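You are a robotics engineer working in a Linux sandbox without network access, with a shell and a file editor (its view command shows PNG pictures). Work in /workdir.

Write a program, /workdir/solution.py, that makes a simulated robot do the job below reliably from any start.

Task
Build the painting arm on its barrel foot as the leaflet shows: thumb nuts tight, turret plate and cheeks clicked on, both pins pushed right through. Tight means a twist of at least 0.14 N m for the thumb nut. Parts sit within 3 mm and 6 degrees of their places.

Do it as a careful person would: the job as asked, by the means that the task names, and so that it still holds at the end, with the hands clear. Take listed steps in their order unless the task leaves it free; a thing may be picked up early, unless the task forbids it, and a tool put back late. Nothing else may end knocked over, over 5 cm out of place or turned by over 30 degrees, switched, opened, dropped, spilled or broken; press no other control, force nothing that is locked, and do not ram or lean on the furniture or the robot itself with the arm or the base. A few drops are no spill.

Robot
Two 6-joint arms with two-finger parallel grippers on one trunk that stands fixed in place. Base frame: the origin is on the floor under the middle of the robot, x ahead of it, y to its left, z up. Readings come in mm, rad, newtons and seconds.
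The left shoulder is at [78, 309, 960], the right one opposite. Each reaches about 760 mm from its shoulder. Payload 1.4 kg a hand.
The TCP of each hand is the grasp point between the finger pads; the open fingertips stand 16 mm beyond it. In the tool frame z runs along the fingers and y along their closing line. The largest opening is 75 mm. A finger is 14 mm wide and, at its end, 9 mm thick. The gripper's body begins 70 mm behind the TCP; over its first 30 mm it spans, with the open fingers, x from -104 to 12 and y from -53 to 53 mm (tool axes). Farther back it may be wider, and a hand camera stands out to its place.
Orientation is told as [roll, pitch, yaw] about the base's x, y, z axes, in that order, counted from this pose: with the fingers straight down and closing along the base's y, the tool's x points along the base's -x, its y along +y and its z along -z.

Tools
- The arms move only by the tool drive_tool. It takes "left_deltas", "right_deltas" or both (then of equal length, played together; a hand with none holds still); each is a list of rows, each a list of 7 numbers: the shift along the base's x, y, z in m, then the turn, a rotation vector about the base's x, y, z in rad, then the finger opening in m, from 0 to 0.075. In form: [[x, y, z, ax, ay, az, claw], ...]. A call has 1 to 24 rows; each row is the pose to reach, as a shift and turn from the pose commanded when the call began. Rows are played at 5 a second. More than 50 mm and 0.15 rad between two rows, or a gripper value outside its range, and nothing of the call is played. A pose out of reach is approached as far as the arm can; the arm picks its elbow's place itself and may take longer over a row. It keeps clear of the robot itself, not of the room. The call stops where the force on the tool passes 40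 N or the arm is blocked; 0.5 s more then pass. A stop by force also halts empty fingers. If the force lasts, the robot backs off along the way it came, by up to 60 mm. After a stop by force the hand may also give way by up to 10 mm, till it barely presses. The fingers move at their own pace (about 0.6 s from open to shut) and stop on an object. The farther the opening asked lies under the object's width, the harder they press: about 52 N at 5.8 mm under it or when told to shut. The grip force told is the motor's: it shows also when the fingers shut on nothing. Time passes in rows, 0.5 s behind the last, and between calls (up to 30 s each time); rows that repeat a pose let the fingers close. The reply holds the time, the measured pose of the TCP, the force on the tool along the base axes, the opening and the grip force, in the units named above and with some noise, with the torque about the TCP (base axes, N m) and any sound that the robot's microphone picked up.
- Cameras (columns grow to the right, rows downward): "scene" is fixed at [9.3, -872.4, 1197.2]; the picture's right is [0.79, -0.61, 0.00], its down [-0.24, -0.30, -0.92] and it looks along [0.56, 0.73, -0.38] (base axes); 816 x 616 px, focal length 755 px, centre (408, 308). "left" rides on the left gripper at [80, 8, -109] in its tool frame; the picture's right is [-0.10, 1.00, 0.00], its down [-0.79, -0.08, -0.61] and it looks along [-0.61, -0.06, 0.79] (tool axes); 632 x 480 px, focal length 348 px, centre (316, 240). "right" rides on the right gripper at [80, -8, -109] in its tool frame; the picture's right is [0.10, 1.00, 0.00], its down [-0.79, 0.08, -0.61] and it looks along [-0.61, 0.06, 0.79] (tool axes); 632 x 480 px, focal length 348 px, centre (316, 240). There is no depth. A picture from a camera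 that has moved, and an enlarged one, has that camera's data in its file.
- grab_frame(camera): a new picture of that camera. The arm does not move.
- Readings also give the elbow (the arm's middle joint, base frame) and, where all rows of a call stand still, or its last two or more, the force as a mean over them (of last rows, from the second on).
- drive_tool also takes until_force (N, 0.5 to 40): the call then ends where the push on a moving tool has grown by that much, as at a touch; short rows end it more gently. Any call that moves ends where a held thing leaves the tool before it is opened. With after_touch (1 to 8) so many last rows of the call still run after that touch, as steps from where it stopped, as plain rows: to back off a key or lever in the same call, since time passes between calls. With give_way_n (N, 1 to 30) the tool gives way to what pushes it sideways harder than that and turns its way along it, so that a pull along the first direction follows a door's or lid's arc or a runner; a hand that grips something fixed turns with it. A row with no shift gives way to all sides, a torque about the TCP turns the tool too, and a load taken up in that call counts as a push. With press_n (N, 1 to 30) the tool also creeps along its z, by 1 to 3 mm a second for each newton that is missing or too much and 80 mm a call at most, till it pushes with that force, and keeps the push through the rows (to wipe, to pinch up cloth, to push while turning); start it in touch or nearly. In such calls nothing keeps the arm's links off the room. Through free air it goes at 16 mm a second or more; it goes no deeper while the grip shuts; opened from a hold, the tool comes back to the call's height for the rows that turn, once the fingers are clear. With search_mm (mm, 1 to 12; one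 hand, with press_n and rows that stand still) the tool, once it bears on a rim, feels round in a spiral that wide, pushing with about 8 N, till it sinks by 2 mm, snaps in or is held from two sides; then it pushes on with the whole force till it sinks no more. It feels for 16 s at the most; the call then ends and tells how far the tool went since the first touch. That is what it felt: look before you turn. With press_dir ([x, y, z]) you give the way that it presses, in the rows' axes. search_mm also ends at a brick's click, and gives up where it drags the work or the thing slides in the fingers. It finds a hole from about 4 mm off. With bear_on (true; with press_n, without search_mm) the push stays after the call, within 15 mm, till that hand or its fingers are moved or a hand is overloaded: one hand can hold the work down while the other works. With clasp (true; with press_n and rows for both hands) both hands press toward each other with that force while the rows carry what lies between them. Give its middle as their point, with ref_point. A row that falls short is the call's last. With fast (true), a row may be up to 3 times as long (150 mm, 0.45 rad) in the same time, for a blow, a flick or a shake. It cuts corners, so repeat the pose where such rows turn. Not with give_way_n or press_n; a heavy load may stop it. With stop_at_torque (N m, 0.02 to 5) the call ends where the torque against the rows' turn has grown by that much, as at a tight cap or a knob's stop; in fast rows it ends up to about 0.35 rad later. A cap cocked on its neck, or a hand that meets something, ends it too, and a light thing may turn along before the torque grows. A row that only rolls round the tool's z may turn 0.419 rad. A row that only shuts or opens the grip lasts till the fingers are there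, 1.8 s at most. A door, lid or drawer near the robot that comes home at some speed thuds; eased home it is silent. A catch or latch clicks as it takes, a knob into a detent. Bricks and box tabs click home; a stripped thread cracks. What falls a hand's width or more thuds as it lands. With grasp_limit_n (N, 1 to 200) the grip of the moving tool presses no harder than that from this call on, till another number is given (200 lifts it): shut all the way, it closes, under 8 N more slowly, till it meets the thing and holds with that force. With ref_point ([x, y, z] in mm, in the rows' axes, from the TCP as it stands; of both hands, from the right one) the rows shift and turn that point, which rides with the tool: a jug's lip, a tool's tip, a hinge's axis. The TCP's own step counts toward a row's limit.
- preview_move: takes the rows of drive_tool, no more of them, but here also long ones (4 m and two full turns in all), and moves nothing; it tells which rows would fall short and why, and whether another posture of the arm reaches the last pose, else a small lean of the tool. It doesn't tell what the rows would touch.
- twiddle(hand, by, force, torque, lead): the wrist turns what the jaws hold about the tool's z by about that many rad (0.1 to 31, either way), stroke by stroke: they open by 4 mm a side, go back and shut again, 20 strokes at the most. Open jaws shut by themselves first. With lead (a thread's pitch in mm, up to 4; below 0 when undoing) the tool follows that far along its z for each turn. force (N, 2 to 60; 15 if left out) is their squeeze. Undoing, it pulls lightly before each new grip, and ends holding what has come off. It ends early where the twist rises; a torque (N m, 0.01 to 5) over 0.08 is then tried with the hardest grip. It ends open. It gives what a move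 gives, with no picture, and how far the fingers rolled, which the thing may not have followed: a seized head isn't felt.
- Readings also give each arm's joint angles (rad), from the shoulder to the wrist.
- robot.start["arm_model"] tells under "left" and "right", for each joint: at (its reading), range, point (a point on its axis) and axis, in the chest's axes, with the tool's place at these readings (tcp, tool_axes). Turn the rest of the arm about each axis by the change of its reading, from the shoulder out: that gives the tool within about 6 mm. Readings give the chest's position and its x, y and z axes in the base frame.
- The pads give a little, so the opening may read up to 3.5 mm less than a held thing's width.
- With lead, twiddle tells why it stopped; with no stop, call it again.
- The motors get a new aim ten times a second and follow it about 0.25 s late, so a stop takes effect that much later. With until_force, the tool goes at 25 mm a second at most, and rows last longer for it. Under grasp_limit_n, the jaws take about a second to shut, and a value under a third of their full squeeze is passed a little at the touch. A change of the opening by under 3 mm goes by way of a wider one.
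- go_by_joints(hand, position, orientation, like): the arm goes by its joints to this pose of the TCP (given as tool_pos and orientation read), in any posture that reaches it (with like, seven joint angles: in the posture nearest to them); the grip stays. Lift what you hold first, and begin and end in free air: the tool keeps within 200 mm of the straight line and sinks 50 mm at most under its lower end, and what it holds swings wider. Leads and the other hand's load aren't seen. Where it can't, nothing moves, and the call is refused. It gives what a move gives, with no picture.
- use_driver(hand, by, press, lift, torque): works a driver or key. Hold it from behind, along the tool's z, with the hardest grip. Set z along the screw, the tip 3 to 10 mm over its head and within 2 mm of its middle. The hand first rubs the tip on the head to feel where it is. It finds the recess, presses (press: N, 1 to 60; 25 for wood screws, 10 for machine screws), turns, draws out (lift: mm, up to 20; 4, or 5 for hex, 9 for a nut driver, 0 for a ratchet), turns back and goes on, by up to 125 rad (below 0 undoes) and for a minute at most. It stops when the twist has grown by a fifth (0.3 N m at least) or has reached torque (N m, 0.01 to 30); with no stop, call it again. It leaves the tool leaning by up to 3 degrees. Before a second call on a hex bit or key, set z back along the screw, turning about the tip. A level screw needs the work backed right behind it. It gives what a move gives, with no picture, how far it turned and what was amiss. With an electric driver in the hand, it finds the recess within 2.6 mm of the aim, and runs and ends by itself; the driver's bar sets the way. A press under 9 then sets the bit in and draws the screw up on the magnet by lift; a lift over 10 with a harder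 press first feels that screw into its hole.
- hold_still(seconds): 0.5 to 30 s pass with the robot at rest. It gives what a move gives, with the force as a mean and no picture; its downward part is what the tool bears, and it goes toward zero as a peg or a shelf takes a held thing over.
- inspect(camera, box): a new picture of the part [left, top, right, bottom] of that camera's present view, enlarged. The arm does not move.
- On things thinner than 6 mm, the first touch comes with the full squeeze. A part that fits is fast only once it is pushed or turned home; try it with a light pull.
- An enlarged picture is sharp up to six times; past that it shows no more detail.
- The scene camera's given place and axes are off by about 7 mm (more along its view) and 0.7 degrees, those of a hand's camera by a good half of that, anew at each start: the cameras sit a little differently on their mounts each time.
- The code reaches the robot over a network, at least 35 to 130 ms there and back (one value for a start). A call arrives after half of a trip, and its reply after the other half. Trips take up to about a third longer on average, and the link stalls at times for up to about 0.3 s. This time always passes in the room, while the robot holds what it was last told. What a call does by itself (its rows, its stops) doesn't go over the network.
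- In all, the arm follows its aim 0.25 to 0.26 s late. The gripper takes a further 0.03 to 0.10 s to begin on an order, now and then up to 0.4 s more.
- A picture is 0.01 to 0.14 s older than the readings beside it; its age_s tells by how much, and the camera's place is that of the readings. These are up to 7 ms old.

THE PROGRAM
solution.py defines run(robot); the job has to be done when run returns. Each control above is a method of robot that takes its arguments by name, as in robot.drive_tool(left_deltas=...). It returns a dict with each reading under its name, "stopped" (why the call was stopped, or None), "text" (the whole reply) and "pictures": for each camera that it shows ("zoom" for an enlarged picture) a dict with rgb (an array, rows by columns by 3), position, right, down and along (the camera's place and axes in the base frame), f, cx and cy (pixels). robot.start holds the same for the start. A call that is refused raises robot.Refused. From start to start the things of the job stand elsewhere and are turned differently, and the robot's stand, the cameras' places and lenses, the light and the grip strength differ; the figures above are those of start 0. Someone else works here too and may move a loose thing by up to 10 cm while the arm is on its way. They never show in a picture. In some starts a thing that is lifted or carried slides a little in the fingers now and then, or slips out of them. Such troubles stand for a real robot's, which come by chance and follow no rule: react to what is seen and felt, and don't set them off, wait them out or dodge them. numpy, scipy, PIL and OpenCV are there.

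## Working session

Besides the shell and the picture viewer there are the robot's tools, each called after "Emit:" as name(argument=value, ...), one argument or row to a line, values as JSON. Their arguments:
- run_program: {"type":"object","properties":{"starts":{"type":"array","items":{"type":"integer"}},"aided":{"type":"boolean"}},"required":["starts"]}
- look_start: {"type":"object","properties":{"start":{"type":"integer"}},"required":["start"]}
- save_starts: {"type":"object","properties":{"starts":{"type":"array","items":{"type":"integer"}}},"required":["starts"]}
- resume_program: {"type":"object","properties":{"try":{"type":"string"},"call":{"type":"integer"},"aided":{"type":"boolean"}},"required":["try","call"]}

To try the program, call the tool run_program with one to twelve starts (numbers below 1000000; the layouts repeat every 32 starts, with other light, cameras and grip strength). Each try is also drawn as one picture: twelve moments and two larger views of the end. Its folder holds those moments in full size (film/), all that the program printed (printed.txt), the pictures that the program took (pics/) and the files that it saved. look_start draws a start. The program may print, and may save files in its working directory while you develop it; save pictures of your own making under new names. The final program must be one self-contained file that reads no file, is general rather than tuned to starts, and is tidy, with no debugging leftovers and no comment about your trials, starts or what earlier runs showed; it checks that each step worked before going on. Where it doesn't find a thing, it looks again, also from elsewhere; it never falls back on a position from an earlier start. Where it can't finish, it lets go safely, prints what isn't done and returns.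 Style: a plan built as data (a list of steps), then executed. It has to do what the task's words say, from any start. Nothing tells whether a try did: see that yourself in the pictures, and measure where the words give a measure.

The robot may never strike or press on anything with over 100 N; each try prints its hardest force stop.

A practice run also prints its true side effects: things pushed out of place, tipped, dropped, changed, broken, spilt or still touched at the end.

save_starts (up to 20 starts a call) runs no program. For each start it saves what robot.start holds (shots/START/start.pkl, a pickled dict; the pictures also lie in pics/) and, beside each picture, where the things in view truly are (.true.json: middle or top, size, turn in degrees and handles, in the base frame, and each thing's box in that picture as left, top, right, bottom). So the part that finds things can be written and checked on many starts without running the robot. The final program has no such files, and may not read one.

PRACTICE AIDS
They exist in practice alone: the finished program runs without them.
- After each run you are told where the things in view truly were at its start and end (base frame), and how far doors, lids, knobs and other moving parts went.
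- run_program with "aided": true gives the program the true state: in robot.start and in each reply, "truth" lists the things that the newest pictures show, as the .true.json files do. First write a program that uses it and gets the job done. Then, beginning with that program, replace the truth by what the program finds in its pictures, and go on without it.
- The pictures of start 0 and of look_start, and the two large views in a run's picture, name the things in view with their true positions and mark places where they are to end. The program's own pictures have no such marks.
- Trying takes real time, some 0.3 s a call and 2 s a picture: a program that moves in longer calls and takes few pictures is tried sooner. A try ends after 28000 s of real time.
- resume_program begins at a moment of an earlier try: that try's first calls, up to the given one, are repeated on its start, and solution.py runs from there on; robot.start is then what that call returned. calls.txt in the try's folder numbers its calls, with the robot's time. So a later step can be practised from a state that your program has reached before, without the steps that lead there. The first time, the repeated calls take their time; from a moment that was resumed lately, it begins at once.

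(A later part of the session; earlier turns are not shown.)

```bash
cd /workdir && cat src/60_bench.py src/65_scout.py
```

```text
# ---------------------------------------------------------------- the bench: what is known, moves and looks

SIGHT = vec(-np.sin(20 * DEG), 0, np.cos(20 * DEG))
FIRM = ("bridge plate", "far thumb nut", "near thumb nut", "turret plate", "far cheek", "near cheek")
STIFFNESS = 1.7    # N for each mm that the command lies beyond a touch


class Trouble(Exception):
    """Something did not go as planned."""


class Impasse(Exception):
    """Trying again would not help."""


class Bench:
    def __init__(self, robot):
        self.robot, self.arms, self.casts = robot, [], {}
        self.scene = self.furniture = None
        self.fitted = {"barrel": Part(BARREL, pose(), spread(0.2, 0.1))}
        self.parts, self.lost, self.missing, self.shunned = [self.fitted["barrel"]], [], [], []
        self.snaps = self.pops = 0

    def call(self, tool, **arguments):
        reply = getattr(self.robot, tool)(**arguments)
        self.snaps += "snap" in reply.get("heard", "")
        self.pops += "pop" in reply.get("heard", "")
        if reply.get("heard"): log("HEARD", reply["heard"])  # DEV
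        for arm in self.arms:
            if arm.hand + "_joint angles" in reply:
                arm.take(reply)
        self.follow_loads()
        return reply

    def follow_loads(self):
        for arm in self.arms:
            if arm.load:
                arm.load.T = arm.tool() @ arm.load.in_hand

    def lose(self, part):
        log("LOST", name_of(part.kind), part.T)  # DEV
        if part in self.parts:
            self.parts.remove(part)
            self.lost.append(part)
        self.fitted = {name: other for name, other in self.fitted.items() if other is not part}

    def loose(self):
        return [p for p in self.parts if p not in self.fitted.values() and all(p is not arm.load for arm in self.arms)]

    def bodies(self, but=None):
        return [(MAT, pose()), (STANDS, pose()), *[(p.shape, p.T) for p in self.parts if p is not but]]

    def landmarks(self):
        return [(MAT, pose()), (BARREL.shape, self.fitted["barrel"].T)]

    def room(self, but=None):
        return Room(self.bodies(but) + self.furniture)

    # ---- moves

    def drive(self, arm, path, opening=None, dwell=0, **options):
        """Drives through the joint readings, a row each, dwells for some rows, and returns the last reply."""
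        arm.opening = arm.opening if opening is None else float(np.clip(opening, 0, WIDEST))
        poses = [limb_poses(arm.side, q)[3] for q in path]
        poses += [poses[-1] if poses else arm.aim] * dwell
        if not np.isfinite(poses).all():
            raise Trouble("the move would leave the arm's reach")
        while poses:
            count = int(pieces(arm.aim, poses[0], 42)) + 1
            poses = [nudged(arm.aim, gap(arm.aim, poses[0]) * k / count) for k in range(1, count)] + poses
            moves = itertools.takewhile(lambda m: norm(m[3:]) < 2.4, (gap(arm.aim, T) for T in poses[:24]))
            rows = [[*(m[:3] / 1000).tolist(), *m[3:].tolist(), arm.opening / 1000] for m in moves]
            reply = self.call("drive_tool", **{arm.hand + "_deltas": rows}, **options)
            if "left the tool" in (reply["stopped"] or "") and not arm.load:
                arm.forget_aim()
                continue
            arm.aim, poses = poses[len(rows) - 1], poses[len(rows):]
            short = "out of reach" in reply["text"]
            if short or reply["stopped"] or "press_n" in options:
                arm.forget_aim()
                poses = []
            arm.synced = getattr(arm, "synced", 0) and not (reply["stopped"] or "press_n" in options)  # DEV
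            self.check_load(arm, reply["stopped"] or "")
            if short:
                raise Trouble("the arm could not get there")
        return reply

    def check_load(self, arm, stopped):
        part = arm.load
        if part and ("left the tool" in stopped or arm.width < arm.opening + 2):
            arm.load = None
            self.lose(part)
            raise Trouble("the part slipped out of the fingers")

    def through(self, arm, poses, **options):
        """Moves the tool through these poses, a row each."""
        path = np.array([arm.joints(T) for T in poses])
        if not leeway(path).min() > 0.02:
            raise Trouble("the move would leave the arm's reach")
        return self.drive(arm, path, dwell=0 if options else 2, **options)

    def straight(self, arm, goal, step=15.0, **options):
        start = arm.aimed()
        move, count = gap(start, goal), int(pieces(start, goal, step)) + 1
        return self.through(arm, [nudged(start, move * k / count) for k in range(1, count + 1)], **options)

    def glide(self, arm, goal, step=12.0):
        """A straight move through free air."""
        if self.straight(arm, goal, step)["stopped"]:
            raise Trouble("the arm was stopped")
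        arm.check_aim()

    def run_up(self, arm, goal, way):
        """Comes to the goal along the way, so that the joints' friction acts as it will in a push that follows."""
        self.straight(arm, shifted(goal, -10 * way), 5)
        self.through(arm, [shifted(goal, -back * way) for back in (7.5, 5, 3, 1.5, 0)])
        arm.check_aim()

    def creep(self, arm, goal, way, force):
        """Moves the tool along the way to the goal in short steps, or till it is held up with about that force."""
        while True:
            left, lead = gap(arm.aimed(), goal)[:3] @ way, gap(arm.tool(), arm.aimed())[:3] @ way
            step = min((force - max(-arm.force @ way, 0)) / STIFFNESS, force / STIFFNESS + 5 - lead)
            if step < 1 or left < 0.2:
                return
            if self.straight(arm, shifted(goal, -max(left - step, 0) * way), 1.3)["stopped"]:
                return
            log("creep", left, lead, gap(arm.tool(), goal), arm.force)  # DEV

    def wiggle(self, arm, goal, way, radius):
        """Circles round the line that leads along the way to the goal, keeping the push that the tool has."""
        middle = shifted(goal, (gap(goal, arm.aimed())[:3] @ way) * way)
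        outward, share = unit(np.cross(way, (1, 1, 1))), np.linspace(0, 1, 22)
        self.through(arm, [shifted(middle, far * rot(way * turn) @ outward)
                           for far, turn in zip(radius * np.sin(np.pi * share).clip(0) ** 0.6, 5 * np.pi * share)])
        log("wiggled", gap(arm.tool(), middle), arm.force)  # DEV

    def withdraw(self, arm):
        """Draws the fingers back, or more upward where the arm's reach asks for it."""
        goals = [shifted(backed(arm.tool(), back), up * EZ) for back, up in ((35, 0), (20, 20), (0, 35), (15, 0))]
        self.straight(arm, next((T for T in goals if leeway(arm.joints(T)) > 0.04), goals[0]), 10)

    def grip(self, arm, opening):
        self.drive(arm, [], opening, 1)

    def press(self, arm, way, force, rows, **options):
        """Lets the tool creep along the way till it pushes with that force, and eases off."""
        ends = [limb_poses(arm.side, arm.joints(shifted(arm.aimed(), far * way)))[3][:3, 3] for far in (0, 10)]
        along = unit(ends[1] - ends[0])
        reply = self.drive(arm, [], None, rows, press_n=force, press_dir=along.tolist(), **options)
        if not reply["stopped"]:
            arm.aim = shifted(arm.aim, along * np.clip(-arm.force @ along, 0, 25) / STIFFNESS)
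            self.straight(arm, arm.tool(), 6)
            arm.aim_checks = 0
        return reply

    def travel(self, arm, goal, opening=None):
        """Moves the tool to the goal over the things on the table."""
        q, opening = arm.joints(goal), arm.width if arm.load or opening is None else min(opening, WIDEST)
        room = self.room(arm.load)
        routes = (room.route(arm, q, opening, *terms) for terms in ((WIDE,), (ROOMY,), (ROOMY, True), (TIGHT, True)))
        route = leeway(q) > 0.03 and next(filter(None, routes), None)
        if not route:
            raise Trouble("there is no free way for the arm")
        for via, opening in route:
            if self.drive(arm, joint_line(arm, arm.q, via, 26 if arm.load else 36)[1:], opening, 1)["stopped"]:
                raise Trouble("the arm was stopped on its way")
            arm.check_aim()
        resync(self, arm)  # DEV

    def park(self, arm):
        goal = arm.tool(PARKED)
        if norm(gap(arm.tool(), goal)[:3]) > 60:
            self.travel(arm, goal)

    def take_up(self, arm):
        for other in self.arms:
            if other is not arm:
                self.park(other)

    def viewpoint(self, arm, focus, distance, roll=0.0):
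        """A tool pose from which the hand's camera looks down on the focus past the fingers; None if there is none."""
        x, y, _ = focus - arm.shoulder()
        room = self.room(arm.load)
        for share, pitch in itertools.product((1, 0.5, 0), sorted(np.arange(-40, 61, 10) * DEG, key=abs)):
            R = rz(np.arctan2(y, x)) @ ry(-pitch) @ rz(share * roll) @ DOWN
            T = pose(focus - R @ (distance * SIGHT + arm.mount[:3, 3]), R)
            q = arm.joints(T)
            if (leeway(q) > 0.12 and 0.55 < q[2] < 2.0 and arm.side * put(inv(arm.chest), T[:3, 3])[1] < 100
                    and room.takes_path(arm, np.array([q]), WIDE, [WIDEST]) and room.passable(arm, [T], WIDEST)):
                return T
        return None

    # ---- looks

    def picture(self, camera, box=None):
        reply = self.call("inspect", camera=camera, box=box) if box else self.call("grab_frame", camera=camera)
        return reply["pictures"]["zoom" if box else camera]

    def blockers(self, camera):
        return [body for arm in self.arms for body in arm.bodies()[:3 if arm.hand == camera else None]]

    def view(self, picture, camera, T):
        view = View(picture, T, self.blockers(camera))
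        view.cast = self.casts.get(camera)
        return view

    def enlarged(self, camera, wide, focus, size):
        """A closer view of that many mm around the focus."""
        half = np.clip(wide.f * size / wide.depth(focus) / wide.size[1], 1 / 6, 1) * wide.size / 2
        middle = wide.pixel(focus).clip(half, wide.size - half)
        return self.view(self.picture(camera, [*(middle - half).tolist(), *(middle + half).tolist()]), camera, wide.T)

    def scene_view(self, focus=None, size=0):
        if focus is None:
            return self.view(self.picture("scene"), "scene", self.scene.T)
        return self.enlarged("scene", self.scene, focus, size)

    def look(self, arm, *closer):
        """The hand camera's views, wide and of each (focus, size). The arm learns from them where it is."""
        picture = self.picture(arm.hand)
        if pieces(picture_pose(picture), arm.read @ arm.told_mount, 0.5) > 1:
            self.call("hold_still", seconds=0.5)
            picture = self.picture(arm.hand)
        expected, cov = arm.camera()
        wide, bodies, prior = self.view(picture, arm.hand, expected), self.bodies(), 3 * cov + spread(0.5, 0.1)
        unsure = np.trace(levered(cov, wide.on_level(wide.middle * (1, 0.5)) - wide.eye)[:2, :2]) > 25
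        if unsure and square_to_grid(wide):
            step_to_grid(wide)
            fit_camera([wide], spread(1.5, 0.4), bodies, self.landmarks()[:1])
            (best, shift), (second, _) = cell_scores(wide, self.landmarks(), 2)[:2]
            wide.T, prior, unsure = shifted(wide.T, shift), spread(1.5, 0.4), best < 1.25 * second
        fit = fit_camera([wide], prior, bodies, self.landmarks())
        log("look", arm.hand, unsure, fit.score, fit.support, gap(expected, wide.T), np.trace(cov[:3, :3]) ** 0.5)  # DEV
        if unsure or fit.score < 0.25 or fit.support < 12:
            wide.T = expected
        else:
            self.casts.setdefault(arm.hand, wide.cast)
            self.learn(arm, [wide], 2 * fit.cov + spread(0.1, 0.03))
        views = [wide, *(self.enlarged(arm.hand, wide, *c) for c in closer)]
        if wide.T is expected or np.trace(fit.cov[:3, :3]) > 1:
            self.look_at_work(arm, views)
        return views

    def learn(self, arm, views, cov):
        arm.learn(views[0].T, cov)
        self.follow_loads()
        for view in views:
            view.T, view.blockers = arm.camera()[0], self.blockers(arm.hand)

    def look_at_work(self, arm, views):
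        """Where its camera sees little of the mat, the arm learns where it is from the firmly fitted parts."""
        firm = [(self.fitted[name].shape, self.fitted[name].T) for name in FIRM if name in self.fitted]
        before, prior = views[0].T, 4 * arm.camera()[1] + spread(0.5, 0.1)
        fit = fit_camera(views, prior, self.bodies(), self.landmarks() + firm)
        log("look at work", arm.hand, fit.score, fit.support, gap(before, views[0].T), fit.doubt())  # DEV
        if fit.score > 0.3 and fit.support > 15:
            self.learn(arm, views, 3 * fit.cov + levered(spread(0.3, 0.3), views[0].eye - (0, 15, 90)))
        else:
            for view in views:
                view.T = before

    def watch(self, arm, focus, size):
        """Views of the focus by the hand's camera and the fixed one."""
        wide, close = self.look(arm, (focus, size))
        return [close, self.scene_view(focus, size), wide]

    def visit(self, arm, stations, distance, *closer):
        """The views from above each (focus, roll) that the arm can get to; it ends parked."""
        views = []
        self.take_up(arm)
        for focus, roll in stations:
            goal = self.viewpoint(arm, focus, distance, roll)
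            if goal is not None:
                self.travel(arm, goal, WIDEST)
                views += self.look(arm, *closer)
        self.park(arm)
        return views

    def refit(self, part, views, *doubts, others=(), least=0.2):
        """Fits the part to the views, from its pose and the other poses with each doubt, and keeps a good fit."""
        sights = sights_of(views, self.bodies(part), part.centre, part.shape.radius * (2 if len(others) else 1) + 8)
        fits = [fit_shape(part.shape, T, part.cov + doubt, sights) for T in (part.T, *others) for doubt in doubts]
        fit = max(fits, key=lambda f: f.score - 0.02 * min(fits.index(f), 2))
        log("refit", name_of(part.kind), [(f.score, gap(part.T, f.T)) for f in fits], fit.support, fit.doubt())  # DEV
        if fit.score < least:
            return False
        part.T, part.cov, part.score = fit.T, 2 * fit.cov, fit.score
        return True


# ---------------------------------------------------------------- knowing where the parts are

SWEEP = ((-20, 130, 0), (-120, 130, 1.2), (-130, 330, 0), (-30, 300, -1.2), (110, 330, 0), (110, 100, 0))
CLOSER_SWEEP = ((-150, 40, 0.8), (-170, 200, -0.8), (-140, 400, 0.8), (0, 420, -0.8), (0, 220, 0.8), (150, 380, 0.8),
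                (160, 200, -0.8), (150, 20, 0.8))
POSSIBLE, LIKELY, CERTAIN = 0.26, 0.31, 0.38    # scores of a find


class Scout(Bench):
    def set_up(self):
        """Finds the mat, and places the cameras and the arms on it."""
        start = self.robot.start
        picture = start["pictures"]["scene"]
        T = find_mat(picture)
        if T is None:
            picture = self.picture("scene")
            T = find_mat(picture)
        if T is None:
            raise Trouble("the mat is not to be seen")
        told = picture_pose(picture)
        origin = np.r_[(told @ inv(T) + shifted(told, -T[:3, 3]))[:2, 3] / 2, MAT_HEIGHT]
        chest = pose(start["chest position"] - origin)
        self.furniture = [(TRUNK, chest), (CLOTH, pose()), (LEAFLET, pose((190, 0, 0)))]
        for hand in SIDES:
            self.arms.append(arm := Arm(hand, chest, None))
            arm.take(start)
            arm.forget_aim()
            arm.told_mount = inv(arm.read) @ picture_pose(start["pictures"][hand])
            arm.mount = true_mount([View(start["pictures"][hand], arm.told_mount)], arm.told_mount)
        self.parts += [Part(s.kind, pose(s.home), spread((0.5, 0.5, 0.3), (0.3, 0.3, 1)), handled=True)
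                       for s in PLAN if s.home]
        self.lost += sorted((Part(s.kind, None, None) for s in PLAN if not s.home), key=lambda p: -p.kind.bulk)
        for arm in self.arms:
            self.park(arm)
        self.scene = self.view(self.picture("scene"), "scene", T)
        views = [self.scene, self.scene_view(30 * EZ, 170), *self.scene_tiles()]
        fit_camera(views, spread(1.5, 0.15), self.bodies(), self.landmarks(), 4)
        self.casts["scene"] = self.scene.cast
        views += self.sweep(SWEEP, 330)
        self.furniture[0] = TRUNK, pose(-np.mean([arm.as_read(pose())[:3, 3] for arm in self.arms], 0))
        self.find(views, LIKELY)
        self.review()

    def scene_tiles(self):
        return [self.scene_view(vec(x, y, 0), 260) for x in (-110, 90) for y in (-310, -40, 240)]

    def sweep(self, stations, distance):
        """Each hand's views of its half of the table."""
        return [view for arm in self.arms for view in self.visit(
            arm, [(vec(x, -20 - y * arm.side, 0), roll * arm.side) for x, y, roll in stations], distance)]

    def views_round(self, point):
        arms = sorted(self.arms, key=lambda arm: norm(arm.shoulder() - point))
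        stations = [(point + (0, -50, 0), 1.2), (point + (50, 0, 0), 0), (point + (0, 50, 0), -1.2)]
        return [*self.visit(arms[0], stations, 280), *self.visit(arms[1], stations[1:2], 300), self.scene_view(point, 260)]

    def search(self):
        """Looks for the lost parts: round where they were last, then all over the table. The rest count as missing."""
        last_seen = [part.centre * (1, 1, 0) for part in self.lost if part.T is not None]
        views = []
        for more, least in ((lambda: [view for point in last_seen for view in self.views_round(point)], CERTAIN),
                            (lambda: self.sweep(CLOSER_SWEEP, 270) + self.scene_tiles(), LIKELY),
                            (lambda: self.sweep(SWEEP, 330), POSSIBLE)):
            views += more()
            self.find(views, least)
            if not self.lost:
                return
        self.missing, self.lost = self.missing + self.lost, []

    def find(self, views, least):
        """Looks in the views for each lost part: where it may have been left, by its colour, and by its outline."""
        for part in list(self.lost):
            if self.lingers(part, views, 0.4):
                self.found(part)
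        if not views or not self.lost:
            return
        colours = {part.kind.colour for part in self.lost}
        covered = [body for body in self.bodies() if body[0] is not STANDS] + [(CLOTH, pose())]
        grounds = [open_ground(view, views, covered) for view in views]
        spots = blobs(views, grounds, colours)
        raised_spots = blobs_on_top(views, self.bodies(), colours) if any(part.handled for part in self.lost) else {}

        def clues(kind):
            yield from ((spot, ()) for spot in spots[kind.colour] + raised_spots.get(kind.colour, []))
            yield from ((put(T, kind.tinted.mean(0)), [T]) for T in outlined(kind, views, grounds, self.bodies()))

        for part in list(self.lost):
            best = Fit(None, None)
            for spot, hints in clues(part.kind):
                if all(p.shape.distance(put(inv(p.T), [spot]))[0] > 4 for p in self.parts):
                    fit = recognise(part.kind, spot, views, self.bodies(), hints) or Fit(pose(), None)
                    fit.score -= 0.06 * sum(norm(put(fit.T, part.shape.centre) - at) < 15 for at in part.mirages)
                    log("find", name_of(part.kind), spot, len(hints), fit.score, fit.support, fit.T)  # DEV
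                    best = max(best, fit, key=lambda f: f.score)
                if best.score > CERTAIN:
                    break
            if best.score < 0.45 and self.lingers(part, views, max(least, best.score - 0.05)):
                self.found(part)
            elif best.score > least:
                part.T, part.cov = best.T, 4 * best.cov + lying_doubt(0.5, 1, best.tipped)
                self.found(part)

    def lingers(self, part, views, least):
        """Whether the part is where it last was, or in a place that it may have fallen into."""
        return part.T is not None and self.refit(part, views, spread(1, 2), others=part.haunts, least=least + 0.06 * len(part.mirages))

    def found(self, part):
        log("FOUND", name_of(part.kind), part.T)  # DEV
        part.clarity = 0.0
        self.lost.remove(part)
        self.parts.append(part)
        foot = max(self.furniture[-1][1][0, 3], put(part.T, part.shape.hull)[:, 0].max() + 8)
        self.furniture[-1] = LEAFLET, pose(foot * EX)

    def likeness(self, part, view):
        """How well the view bears out the part's pose; None if it doesn't show enough of it."""
        sights = clearest([view], self.bodies(part), part.centre, part.shape.radius + 5)
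        fit = sights and fit_shape(part.shape, part.T, part.cov + spread(0.4, 0.7), sights, 2, 120)
        return fit.score if fit and sum(len(p.J) for p in fit.probes) > 25 else None

    def review(self):
        """Checks with the fixed camera that the loose parts still lie where they did."""
        view = self.scene_view()
        for part in self.loose():
            clarity = self.likeness(part, view)
            if clarity is not None and clarity < 0.6 * part.clarity:
                close = self.likeness(part, self.scene_view(part.centre, 2 * part.shape.radius + 40))
                log("REVIEW", name_of(part.kind), part.clarity, clarity, close)  # DEV
                if close is not None and close < min(0.27, 0.7 * part.clarity):
                    self.lose(part)
                part.clarity = clarity
            part.clarity = part.clarity or clarity or 0.0
```

```bash
cd /workdir && python dev/build.py /tmp/built.py && awk 'length>130{print FILENAME":"FNR": "$0}' /tmp/built.py; python -m pyflakes /tmp/built.py 2>&1 | head; cat dev/ed.py; cat dev/harness.py; cat src/20_kit.py | sed -n '150,226p'
```

```text
2963 lines
/tmp/built.py:1695:         x, y, z = np.moveaxis(np.linalg.inv(self.grasps.tools @ arm.mount)[..., :3, :] @ (*(self.step.nose + 8 * self.step.way), 1), -1, 0)
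/tmp/built.py:1789:                 if self.bumps(moved, self.room, 0, 2) or self.bumps(moved, self.others, 2, 8) or moved[:, 0].min() < TABLE_EDGE + 15:
/tmp/built.py:2256:         return part.T is not None and self.refit(part, views, spread(1, 2), others=part.haunts, least=least + 0.06 * len(part.mirages))
/tmp/built.py:2299:             around = [shifted(part.T, shift) for far, count in ((12, 6), (24, 12)) for shift in layer(circle(0, 0, far, count), 0)]
/tmp/built.py:2567:             if leeway(arm.joints(tool)) > 0.04 and all(room.takes_hand(tool[None], arm.width + extra, TIGHT)[0] for extra in (1, 7)):
python3.13: No module named pyflakes
def sub(f,a,b,n=1):
    import glob;f=glob.glob('/workdir/src/'+f+'*')[0]
    s=open(f).read();assert s.count(a)==n,(f,a,s.count(a));open(f,'w').write(s.replace(a,b))
def between(f,a,z,b):
    """Replaces from the start of a up to the start of z (None: the end)."""
    import glob;f=glob.glob('/workdir/src/'+f+'*')[0]
    s=open(f).read();assert s.count(a)==1,(f,a,s.count(a));i=s.index(a);j=len(s) if z is None else s.index(z,i+1);open(f,'w').write(s[:i]+b+s[j:])
"""Dev harness: logging robot, checkpoints, offline replay."""
import os
os.environ.setdefault('OMP_NUM_THREADS','1');os.environ.setdefault('OPENBLAS_NUM_THREADS','1')
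import lib,pickle,time,io,json,traceback,glob
from lib import *
cv2.setNumThreads(1)
STATE=dict(n=0,t=0,f=None,t0=time.process_time(),ov=0,dir='.')
def fmt(x):
    if isinstance(x,(float,np.floating)): return '%.2f'%x
    if isinstance(x,np.ndarray) and x.shape==(6,): return '[%.1f %.1f %.1f|%.1f %.1f %.1f]'%(*x[:3],*(x[3:]/DEG))
    if isinstance(x,np.ndarray) and x.shape==(4,4): return fmt(gap(pose(),x))
    if isinstance(x,np.ndarray): return '['+' '.join('%.1f'%v for v in x.ravel())+']'
    if isinstance(x,(tuple,list)): return '('+' '.join(map(fmt,x))+')'
    return str(x)
def log(*a):
    if STATE['f'] is None: STATE['f']=open(STATE['dir']+'/log.txt','w')
    STATE['f'].write('%d '%STATE['n']+' '.join(map(fmt,a))+'\n');STATE['f'].flush()
def show(tag,views,bodies):
    os.makedirs(STATE['dir']+'/ov',exist_ok=True)
    for k,v in enumerate(views):
        cv2.imwrite(STATE['dir']+'/ov/%04d_%s_%d.jpg'%(STATE['n'],tag.replace(' ','_'),k),draw(v,bodies,'%d %s'%(STATE['n'],tag))[...,::-1],[1,90])
lib.log=log;lib.show=show
NAMED={id(v):k for k,v in vars(lib).items() if isinstance(v,(Kind,Shape))}
NAMED.update({id(v.shape):k+'.shape' for k,v in vars(lib).items() if isinstance(v,Kind)})
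NAMED.update({id(v):'PLAN[%d]'%k for k,v in enumerate(PLAN)});NAMED.update({id(v):'FINGERS[%d]'%k for k,v in FINGERS.items()})
NAMED.update({id(v):'LIMBS[%d]'%k for k,v in enumerate(LIMBS)})
def slim(d): return {k:v for k,v in d.items() if k not in('lifted','tint','mat','masks')}
def unslim(v,d): v.__dict__.update(slim(d))
View.__getstate__=lambda s:slim(s.__dict__);View.__setstate__=unslim
class P(pickle.Pickler):
    def persistent_id(s,o): return 'None' if isinstance(o,(Logged,Replay)) else NAMED.get(id(o))
class U(pickle.Unpickler):
    def persistent_load(s,k): return eval(k,vars(lib))
def dump(o,path):
    with open(path,'wb') as f: P(f).dump(o)
def load(path): return U(open(path,'rb')).load()
def strip(r):
    r=dict(r);r['pictures']={k:{a:b for a,b in p.items() if a!='rgb'} for k,p in r.get('pictures',{}).items()};return r
import hashlib
def key(r): return hashlib.md5(repr([r.get('time_s'),r.get('right_tool_pos'),r.get('left_force')]+[(k,p['rgb'][::9,::9].sum()) for k,p in r.get('pictures',{}).items()]).encode()).hexdigest()[:12]
class Cap(BaseException): pass
class Logged:
    def __init__(s,robot,n=0):
        s.robot=robot;s.start=robot.start;s.Refused=robot.Refused;s.f=open('replies.pkl','wb');STATE['n']=n;s.truth=robot.start.get('truth',[])
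        pickle.dump((n,'start',{},strip(s.start)),s.f)
    def __getattr__(s,name):
        def f(**k):
            STATE['n']+=1
            if STATE['n']>MODE.get('cap',2000) or time.time()>MODE.get('until',1e12): raise Cap('call cap')
            try: r=getattr(s.robot,name)(**k)
            except s.Refused as e: log('REFUSED',name,e);raise
            STATE['key']=key(r);pickle.dump((STATE['n'],name,k,strip(r)),s.f);s.f.flush();s.truth=r.get('truth',s.truth)
            if name not in('grab_frame','inspect'):
                extra=[l for l in r['text'].split('\n') if l.strip() and l.split(':')[0] not in r and 'picture' not in l[:12]]
                if extra or r['stopped']: log('  >',name,{a:b for a,b in k.items() if 'deltas' not in a},'STOP %s'%r['stopped'] if r['stopped'] else '',' / '.join(extra)[:420])
            return r
        return f
def replies(run):
    f=open(run+'/replies.pkl','rb');o=[]
    while True:
        try: o.append(pickle.load(f))
        except EOFError: return o
@functools.cache
def pic_numbers(run):
    nums=sorted({int(os.path.basename(f).split('_')[0]) for f in glob.glob(run+'/pics/*.png')});calls=[x[0] for x in replies(run) if x[1] in('grab_frame','inspect')]
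    return {0:0,**dict(zip(calls,nums[len(nums)-len(calls):]))}
def with_rgb(run,n,r):
    r=dict(r);r['pictures']={k:dict(p,rgb=cv2.imread(f'{run}/pics/{pic_numbers(run)[n]:03d}_{k}.png')[...,::-1].copy()) for k,p in r['pictures'].items()};return r
class Replay:
    Refused=KeyError
    def __init__(s,run,n=0):
        s.run=run;s.R={x[0]:x for x in replies(run)};STATE['n']=n;STATE['dir']='/workdir/view'
        if n==0: s.start=with_rgb(run,0,s.R[0][3])
    def __getattr__(s,name):
        def f(**k):
            STATE['n']+=1;n,nm,_,r=s.R[STATE['n']]
            if nm!=name: raise SystemExit(f'replay diverged at {n}: {nm} vs {name}')
            return with_rgb(s.run,n,r)
        return f
def checkpoint(b,tag=''):
    path='ck_%d_%s.pkl'%(STATE['n'],STATE.get('key'));dump(b,path);log('CHECKPOINT',tag,'cpu %.0f'%time.process_time())
lib.checkpoint=checkpoint
def resync(b,arm):
    if MODE.get('resync') and not getattr(arm,'synced',0) and not arm.load:
        W=pose(arm.read[:3,3]-limb_poses(arm.side,arm.q)[3][:3,3])@arm.aim;arm.synced=1
        b.call('go_by_joints',hand=arm.hand,position=W[:3,3].round(1).tolist(),orientation=Rotation.from_matrix(W[:3,:3]@DOWN).as_euler('xyz').tolist())
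lib.resync=resync;MODE={}
def begin(robot):
    """A fresh Builder, or the one of the checkpoint named in dev/mode.json when resumed."""
    mode=json.load(open('/workdir/dev/mode.json'));mode.update(mode.get(os.getcwd().split('start')[-1],{}));MODE.update(mode);lib.ONLY=mode.get('only');log(os.getcwd())
    if robot.start.get('time_s',1)==0: return Builder(Logged(robot)),mode
    f=sorted(glob.glob('/workdir/runs/*/ck_*_%s.pkl'%key(robot.start))) or glob.glob('/workdir/runs/%s*/ck_%d_*.pkl'%(mode['run'],mode['call']))
    b=load(f[-1]);[b.__dict__.setdefault(k,v) for k,v in dict(missing=[],snaps=0,pops=0).items()];b.robot=Logged(robot,int(os.path.basename(f[-1]).split('_')[1]));log('resumed',f[-1]);mode.update(mode.get('call%d'%STATE['n'],{}));b.__dict__.update(mode.get('set',{}));return b,mode
name_of=lib.name_of=lambda k:NAMED[id(k)]
    + at_a_pinch(EX, 26, (0, 2, 22), (0, 2, 12)) + at_a_pinch(EY, 17, (4, 0, 22), (4, 0, 12))
    + at_a_pinch(EZ, 48.3, (0, 0, 24.15), (3, 0, 24.15), (0, 3, 24.15)),
    turns(2), tinted=slice(1))
SPACER = Kind("white", [turned(0, 0, [(7.45, 0), (7.45, 11.9)])], through(circle(0, 0, 3.35), 0, 11.9),
              across(EY, 15, (0, 0, 6), (0, 0, 8)) + by_the_tips(EY, 15, (2, 0, 8)) + at_a_pinch(EZ, 12, (0, 0, 6)),
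              either_way_up(turns(24), 11.9), 0.7)
BRIDGE = Kind(
    "white", [prism(np.vstack(mirrored([(52.95, 11.9), (45, 19.9)], 0, 1)), 0, 4.9)],
    [m for x, r in ((-42, 3.6), (0, 6.4), (42, 3.6)) for m in through(circle(x, 0, r), 0, 4.9)],
    across(EY, 40, *[(s * x, 0, z) for x in (23, 28, 34) for z in (2.5, 5) for s in (1, -1)])
    + by_the_tips(EY, 40, (23, 0, 7.5), (-23, 0, 7.5)) + at_a_pinch(EZ, 5, (0, 12, 2.45)),
    either_way_up(turns(2), 4.9))
NUT = Kind("brass", [turned(0, 0, [(9.65, 3), (9.65, 13)]), turned(0, 0, [(5.9, 0), (5.9, 3)])],
           through(circle(0, 0, 3.35), 0, 13),
           across(EY, 19.5, (0, 0, 8), (0, 0, 10)) + by_the_tips(EY, 19.5, (0, 0, 4.5)) + at_a_pinch(EZ, 13, (0, 0, 6.5)),
           turns(24), 0.8)
RING = Kind("green", [turned(0, 0, [(21.9, 0), (21.9, 5.9)], n=32)], through(circle(0, 0, 6.05), 0, 5.9),
            across(EY, 44, (0, 0, 3), (0, 0, 4.5)) + by_the_tips(EY, 44, (0, 0, 7), (3, 0, 7.5)),
            either_way_up(turns(24), 5.9))
TURRET = Kind(
    "wood",
    [prism(np.vstack(mirrored([(28.5, -9.7), (24.2, -20.15), (16.1, -28.2), (5.7, -32.5), (28.5, 22.6),
                               (24.2, 33.05), (16.1, 41.15), (5.7, 45.5)], 0)), 0, 9.9)],
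    [*through(rect(-4.05, 4.05, -4.05, 4.05), 0, 9.9), mark(rect(-8.4, 8.4, 12.1, 36.9), 9.9, weight=0.5),
     *[mark(slot, 9.9, weight=0.5) for slot in mirrored(rect(11.8, 18.4, 12.1, 36.9), 0)]],
    across(EX, 57, (0, 19, 6), (0, 21, 6), (0, 19, 9), (0, 6, 6)) + by_the_tips(EX, 57, (0, 6, 1)))
CHEEK = Kind(
    "dark", [prism(np.vstack(mirrored([(17.95, 9.9), (17.95, 31.9), (8.9, 53.9)], 0)), -2.9, 2.9, 0),
             box(-2.9, 2.9, -12, 12, 0, 9.9)],
    through(circle(0, 41.8, 3.35), -2.9, 2.9, 0),
    across(EY, 36, (0, 0, 23), (0, 0, 27)) + across(EX, 6, (0, 0, 44), (0, 0, 48))
    + by_the_tips(EY, 36, (3, 0, 23), (5, 0, 25)),
    turns(2))
LINK = Kind(
    "dark", [box(-11.8, 11.8, -11.8, 11.8, 6, 88), box(-8, 8, -11.8, 11.8, 0, 6),
             *mirrored(prism([(4.25, 88), (11.8, 88), (11.8, 114), (5.1, 114), (4.25, 113)], -11.8, 11.8, 1), 0)],
    [m for o in (circle(0, 38.2, 3.25), circle(0, 100.2, 3.25), rect(-7.2, 7.2, 56.8, 83.3))
     for m in through(o, -11.8, 11.8, 0)],
    across(EY, 24, (0, 0, 98), (0, 0, 106), (0, 0, 78)) + across(EX, 24, (0, 0, 98), (0, 0, 106), (0, 0, 78)),
    turns(2))
SHOULDER_PIN, ELBOW_PIN, FOREARM = pin("brass", 44), pin("white", 32), forearm()
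BLOCK = Kind(
    "wood", [box(-15.95, 15.95, -26.95, 28.95, 0, 21.8)],
    [mark(rect(-12.1, 12.1, 11.6, 24.5), 21.8), *through(rect(-4.2, 4.2, -6.2, 6.2), 0, 21.8),
     *through(circle(0, -18, 4.2), 0, 21.8)],
    across(EX, 32, (0, 0, 12), (0, 0, 16), (0, -12, 13), (0, 12, 13), (0, 0, 7))
    + across(EY, 56, (0, 1, 15), (0, 1, 11), (5, 1, 13), (-5, 1, 13), (10, 1, 13), (-10, 1, 13))
    + across(EZ, 22, (0, -9, 11), (8, -9, 11), (-8, -9, 11)))
WRIST_SERVO = Kind(
    "blue", [box(-11.35, 11.35, -6, 6, 0, 22.4), box(-15.8, 15.8, -6, 6, 16, 18.2),
             turned(5.55, 0, [(5.8, 22.4), (5.8, 26.5)]), turned(5.55, 0, [(2.4, 26.5), (2.4, 29.9)])],
    [], across(EY, 12, (1, 0, 20), (1, 0, 22), (0, 0, 14)) + across(EX, 22.7, (0, 0, 9), (0, 0, 6))
    + across(EX, 31.6, (0, 0, 17), (0, 2, 17), (0, -2, 17), cost=0.5) + at_a_pinch(EY, 12, (0, 0, 6), (6, 0, 11), (-6, 0, 11))
    + at_a_pinch(EZ, 29.9, (5, 0, 15)) + at_a_pinch(EZ, 22.4, (-10, 0, 11.2), (-10, 2, 11.2), (-10, -2, 11.2)),
    step=0.7, tinted=slice(3))
BRUSH = Kind("pink", [turned(0, 0, [(6.45, 0), (6.45, 21.9)]), turned(0, 0, [(3.5, 0), (3.5, -60), (1, -68)])], [],
             across(EY, 13, (0, 0, 12), (0, 0, 15)), turns(24), tinted=slice(1))

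BARREL = Kind(
    "dark",
    [turned(0, 0, zip((54, 57.4, 59.5, 59, 55.7), np.linspace(6, 46, 5)), n=64),
     *mirrored(turned(42, 0, [(2.95, 46), (2.95, 74.5), (2, 76.2)]), 0), box(-62, 62, -62, 62, 0, 5.9)],
    [mark(rect(-11.55, 11.55, -11.5, 31.5), 46), mark(rect(-14.5, 14.5, -43.4, -23.8), 46)], [], step=1.5)
MAT = Shape(
    [box(-179.8, 119.8, -359.8, 319.8, TABLE, 0), *mirrored(box(46.6, 70.2, 62.3, 70.2, 0, 7.8), 0, 1),
     *mirrored(box(62.3, 70.2, 46.6, 62.3, 0, 7.8), 0, 1), box(61.6, 98.4, -338.4, -301.6, 0, 19.6),
     box(-91.4, -68.6, -321.4, -298.6, 0, 69.8), box(67.1, 92.9, -159.7, -126.1, 0, 5.6),
     box(67.1, 92.9, -254, -246, 0, 12.3), *[box(x - 9.5, x + 9.5, 261.4, 298.6, 0, 10.5) for x in (-5, 70)]],
    step=2.5)
STANDS = Shape(
    [box(-140, -132, y - 4, y + 4, 0, 8) for y in (-130, -190)]
    + [box(-98, -90, -137, -123, 0, 15), box(-110, -102, -197, -183, 0, 15), box(-65, -5, 115, 135, 0, 8),
       box(-42, -18, 193, 217, 0, 8), box(52, 88, 160, 214, 0, 8)], step=2.5)
CLOTH = Shape([np.r_[layer(rect(160, 420, 280, 580), TABLE), layer(rect(200, 380, 350, 540), 130)]], step=12)
LEAFLET = Shape([prism([(0, TABLE), (105, 250), (260, 250), (260, TABLE)], -520, 280, 1)], step=50)
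```

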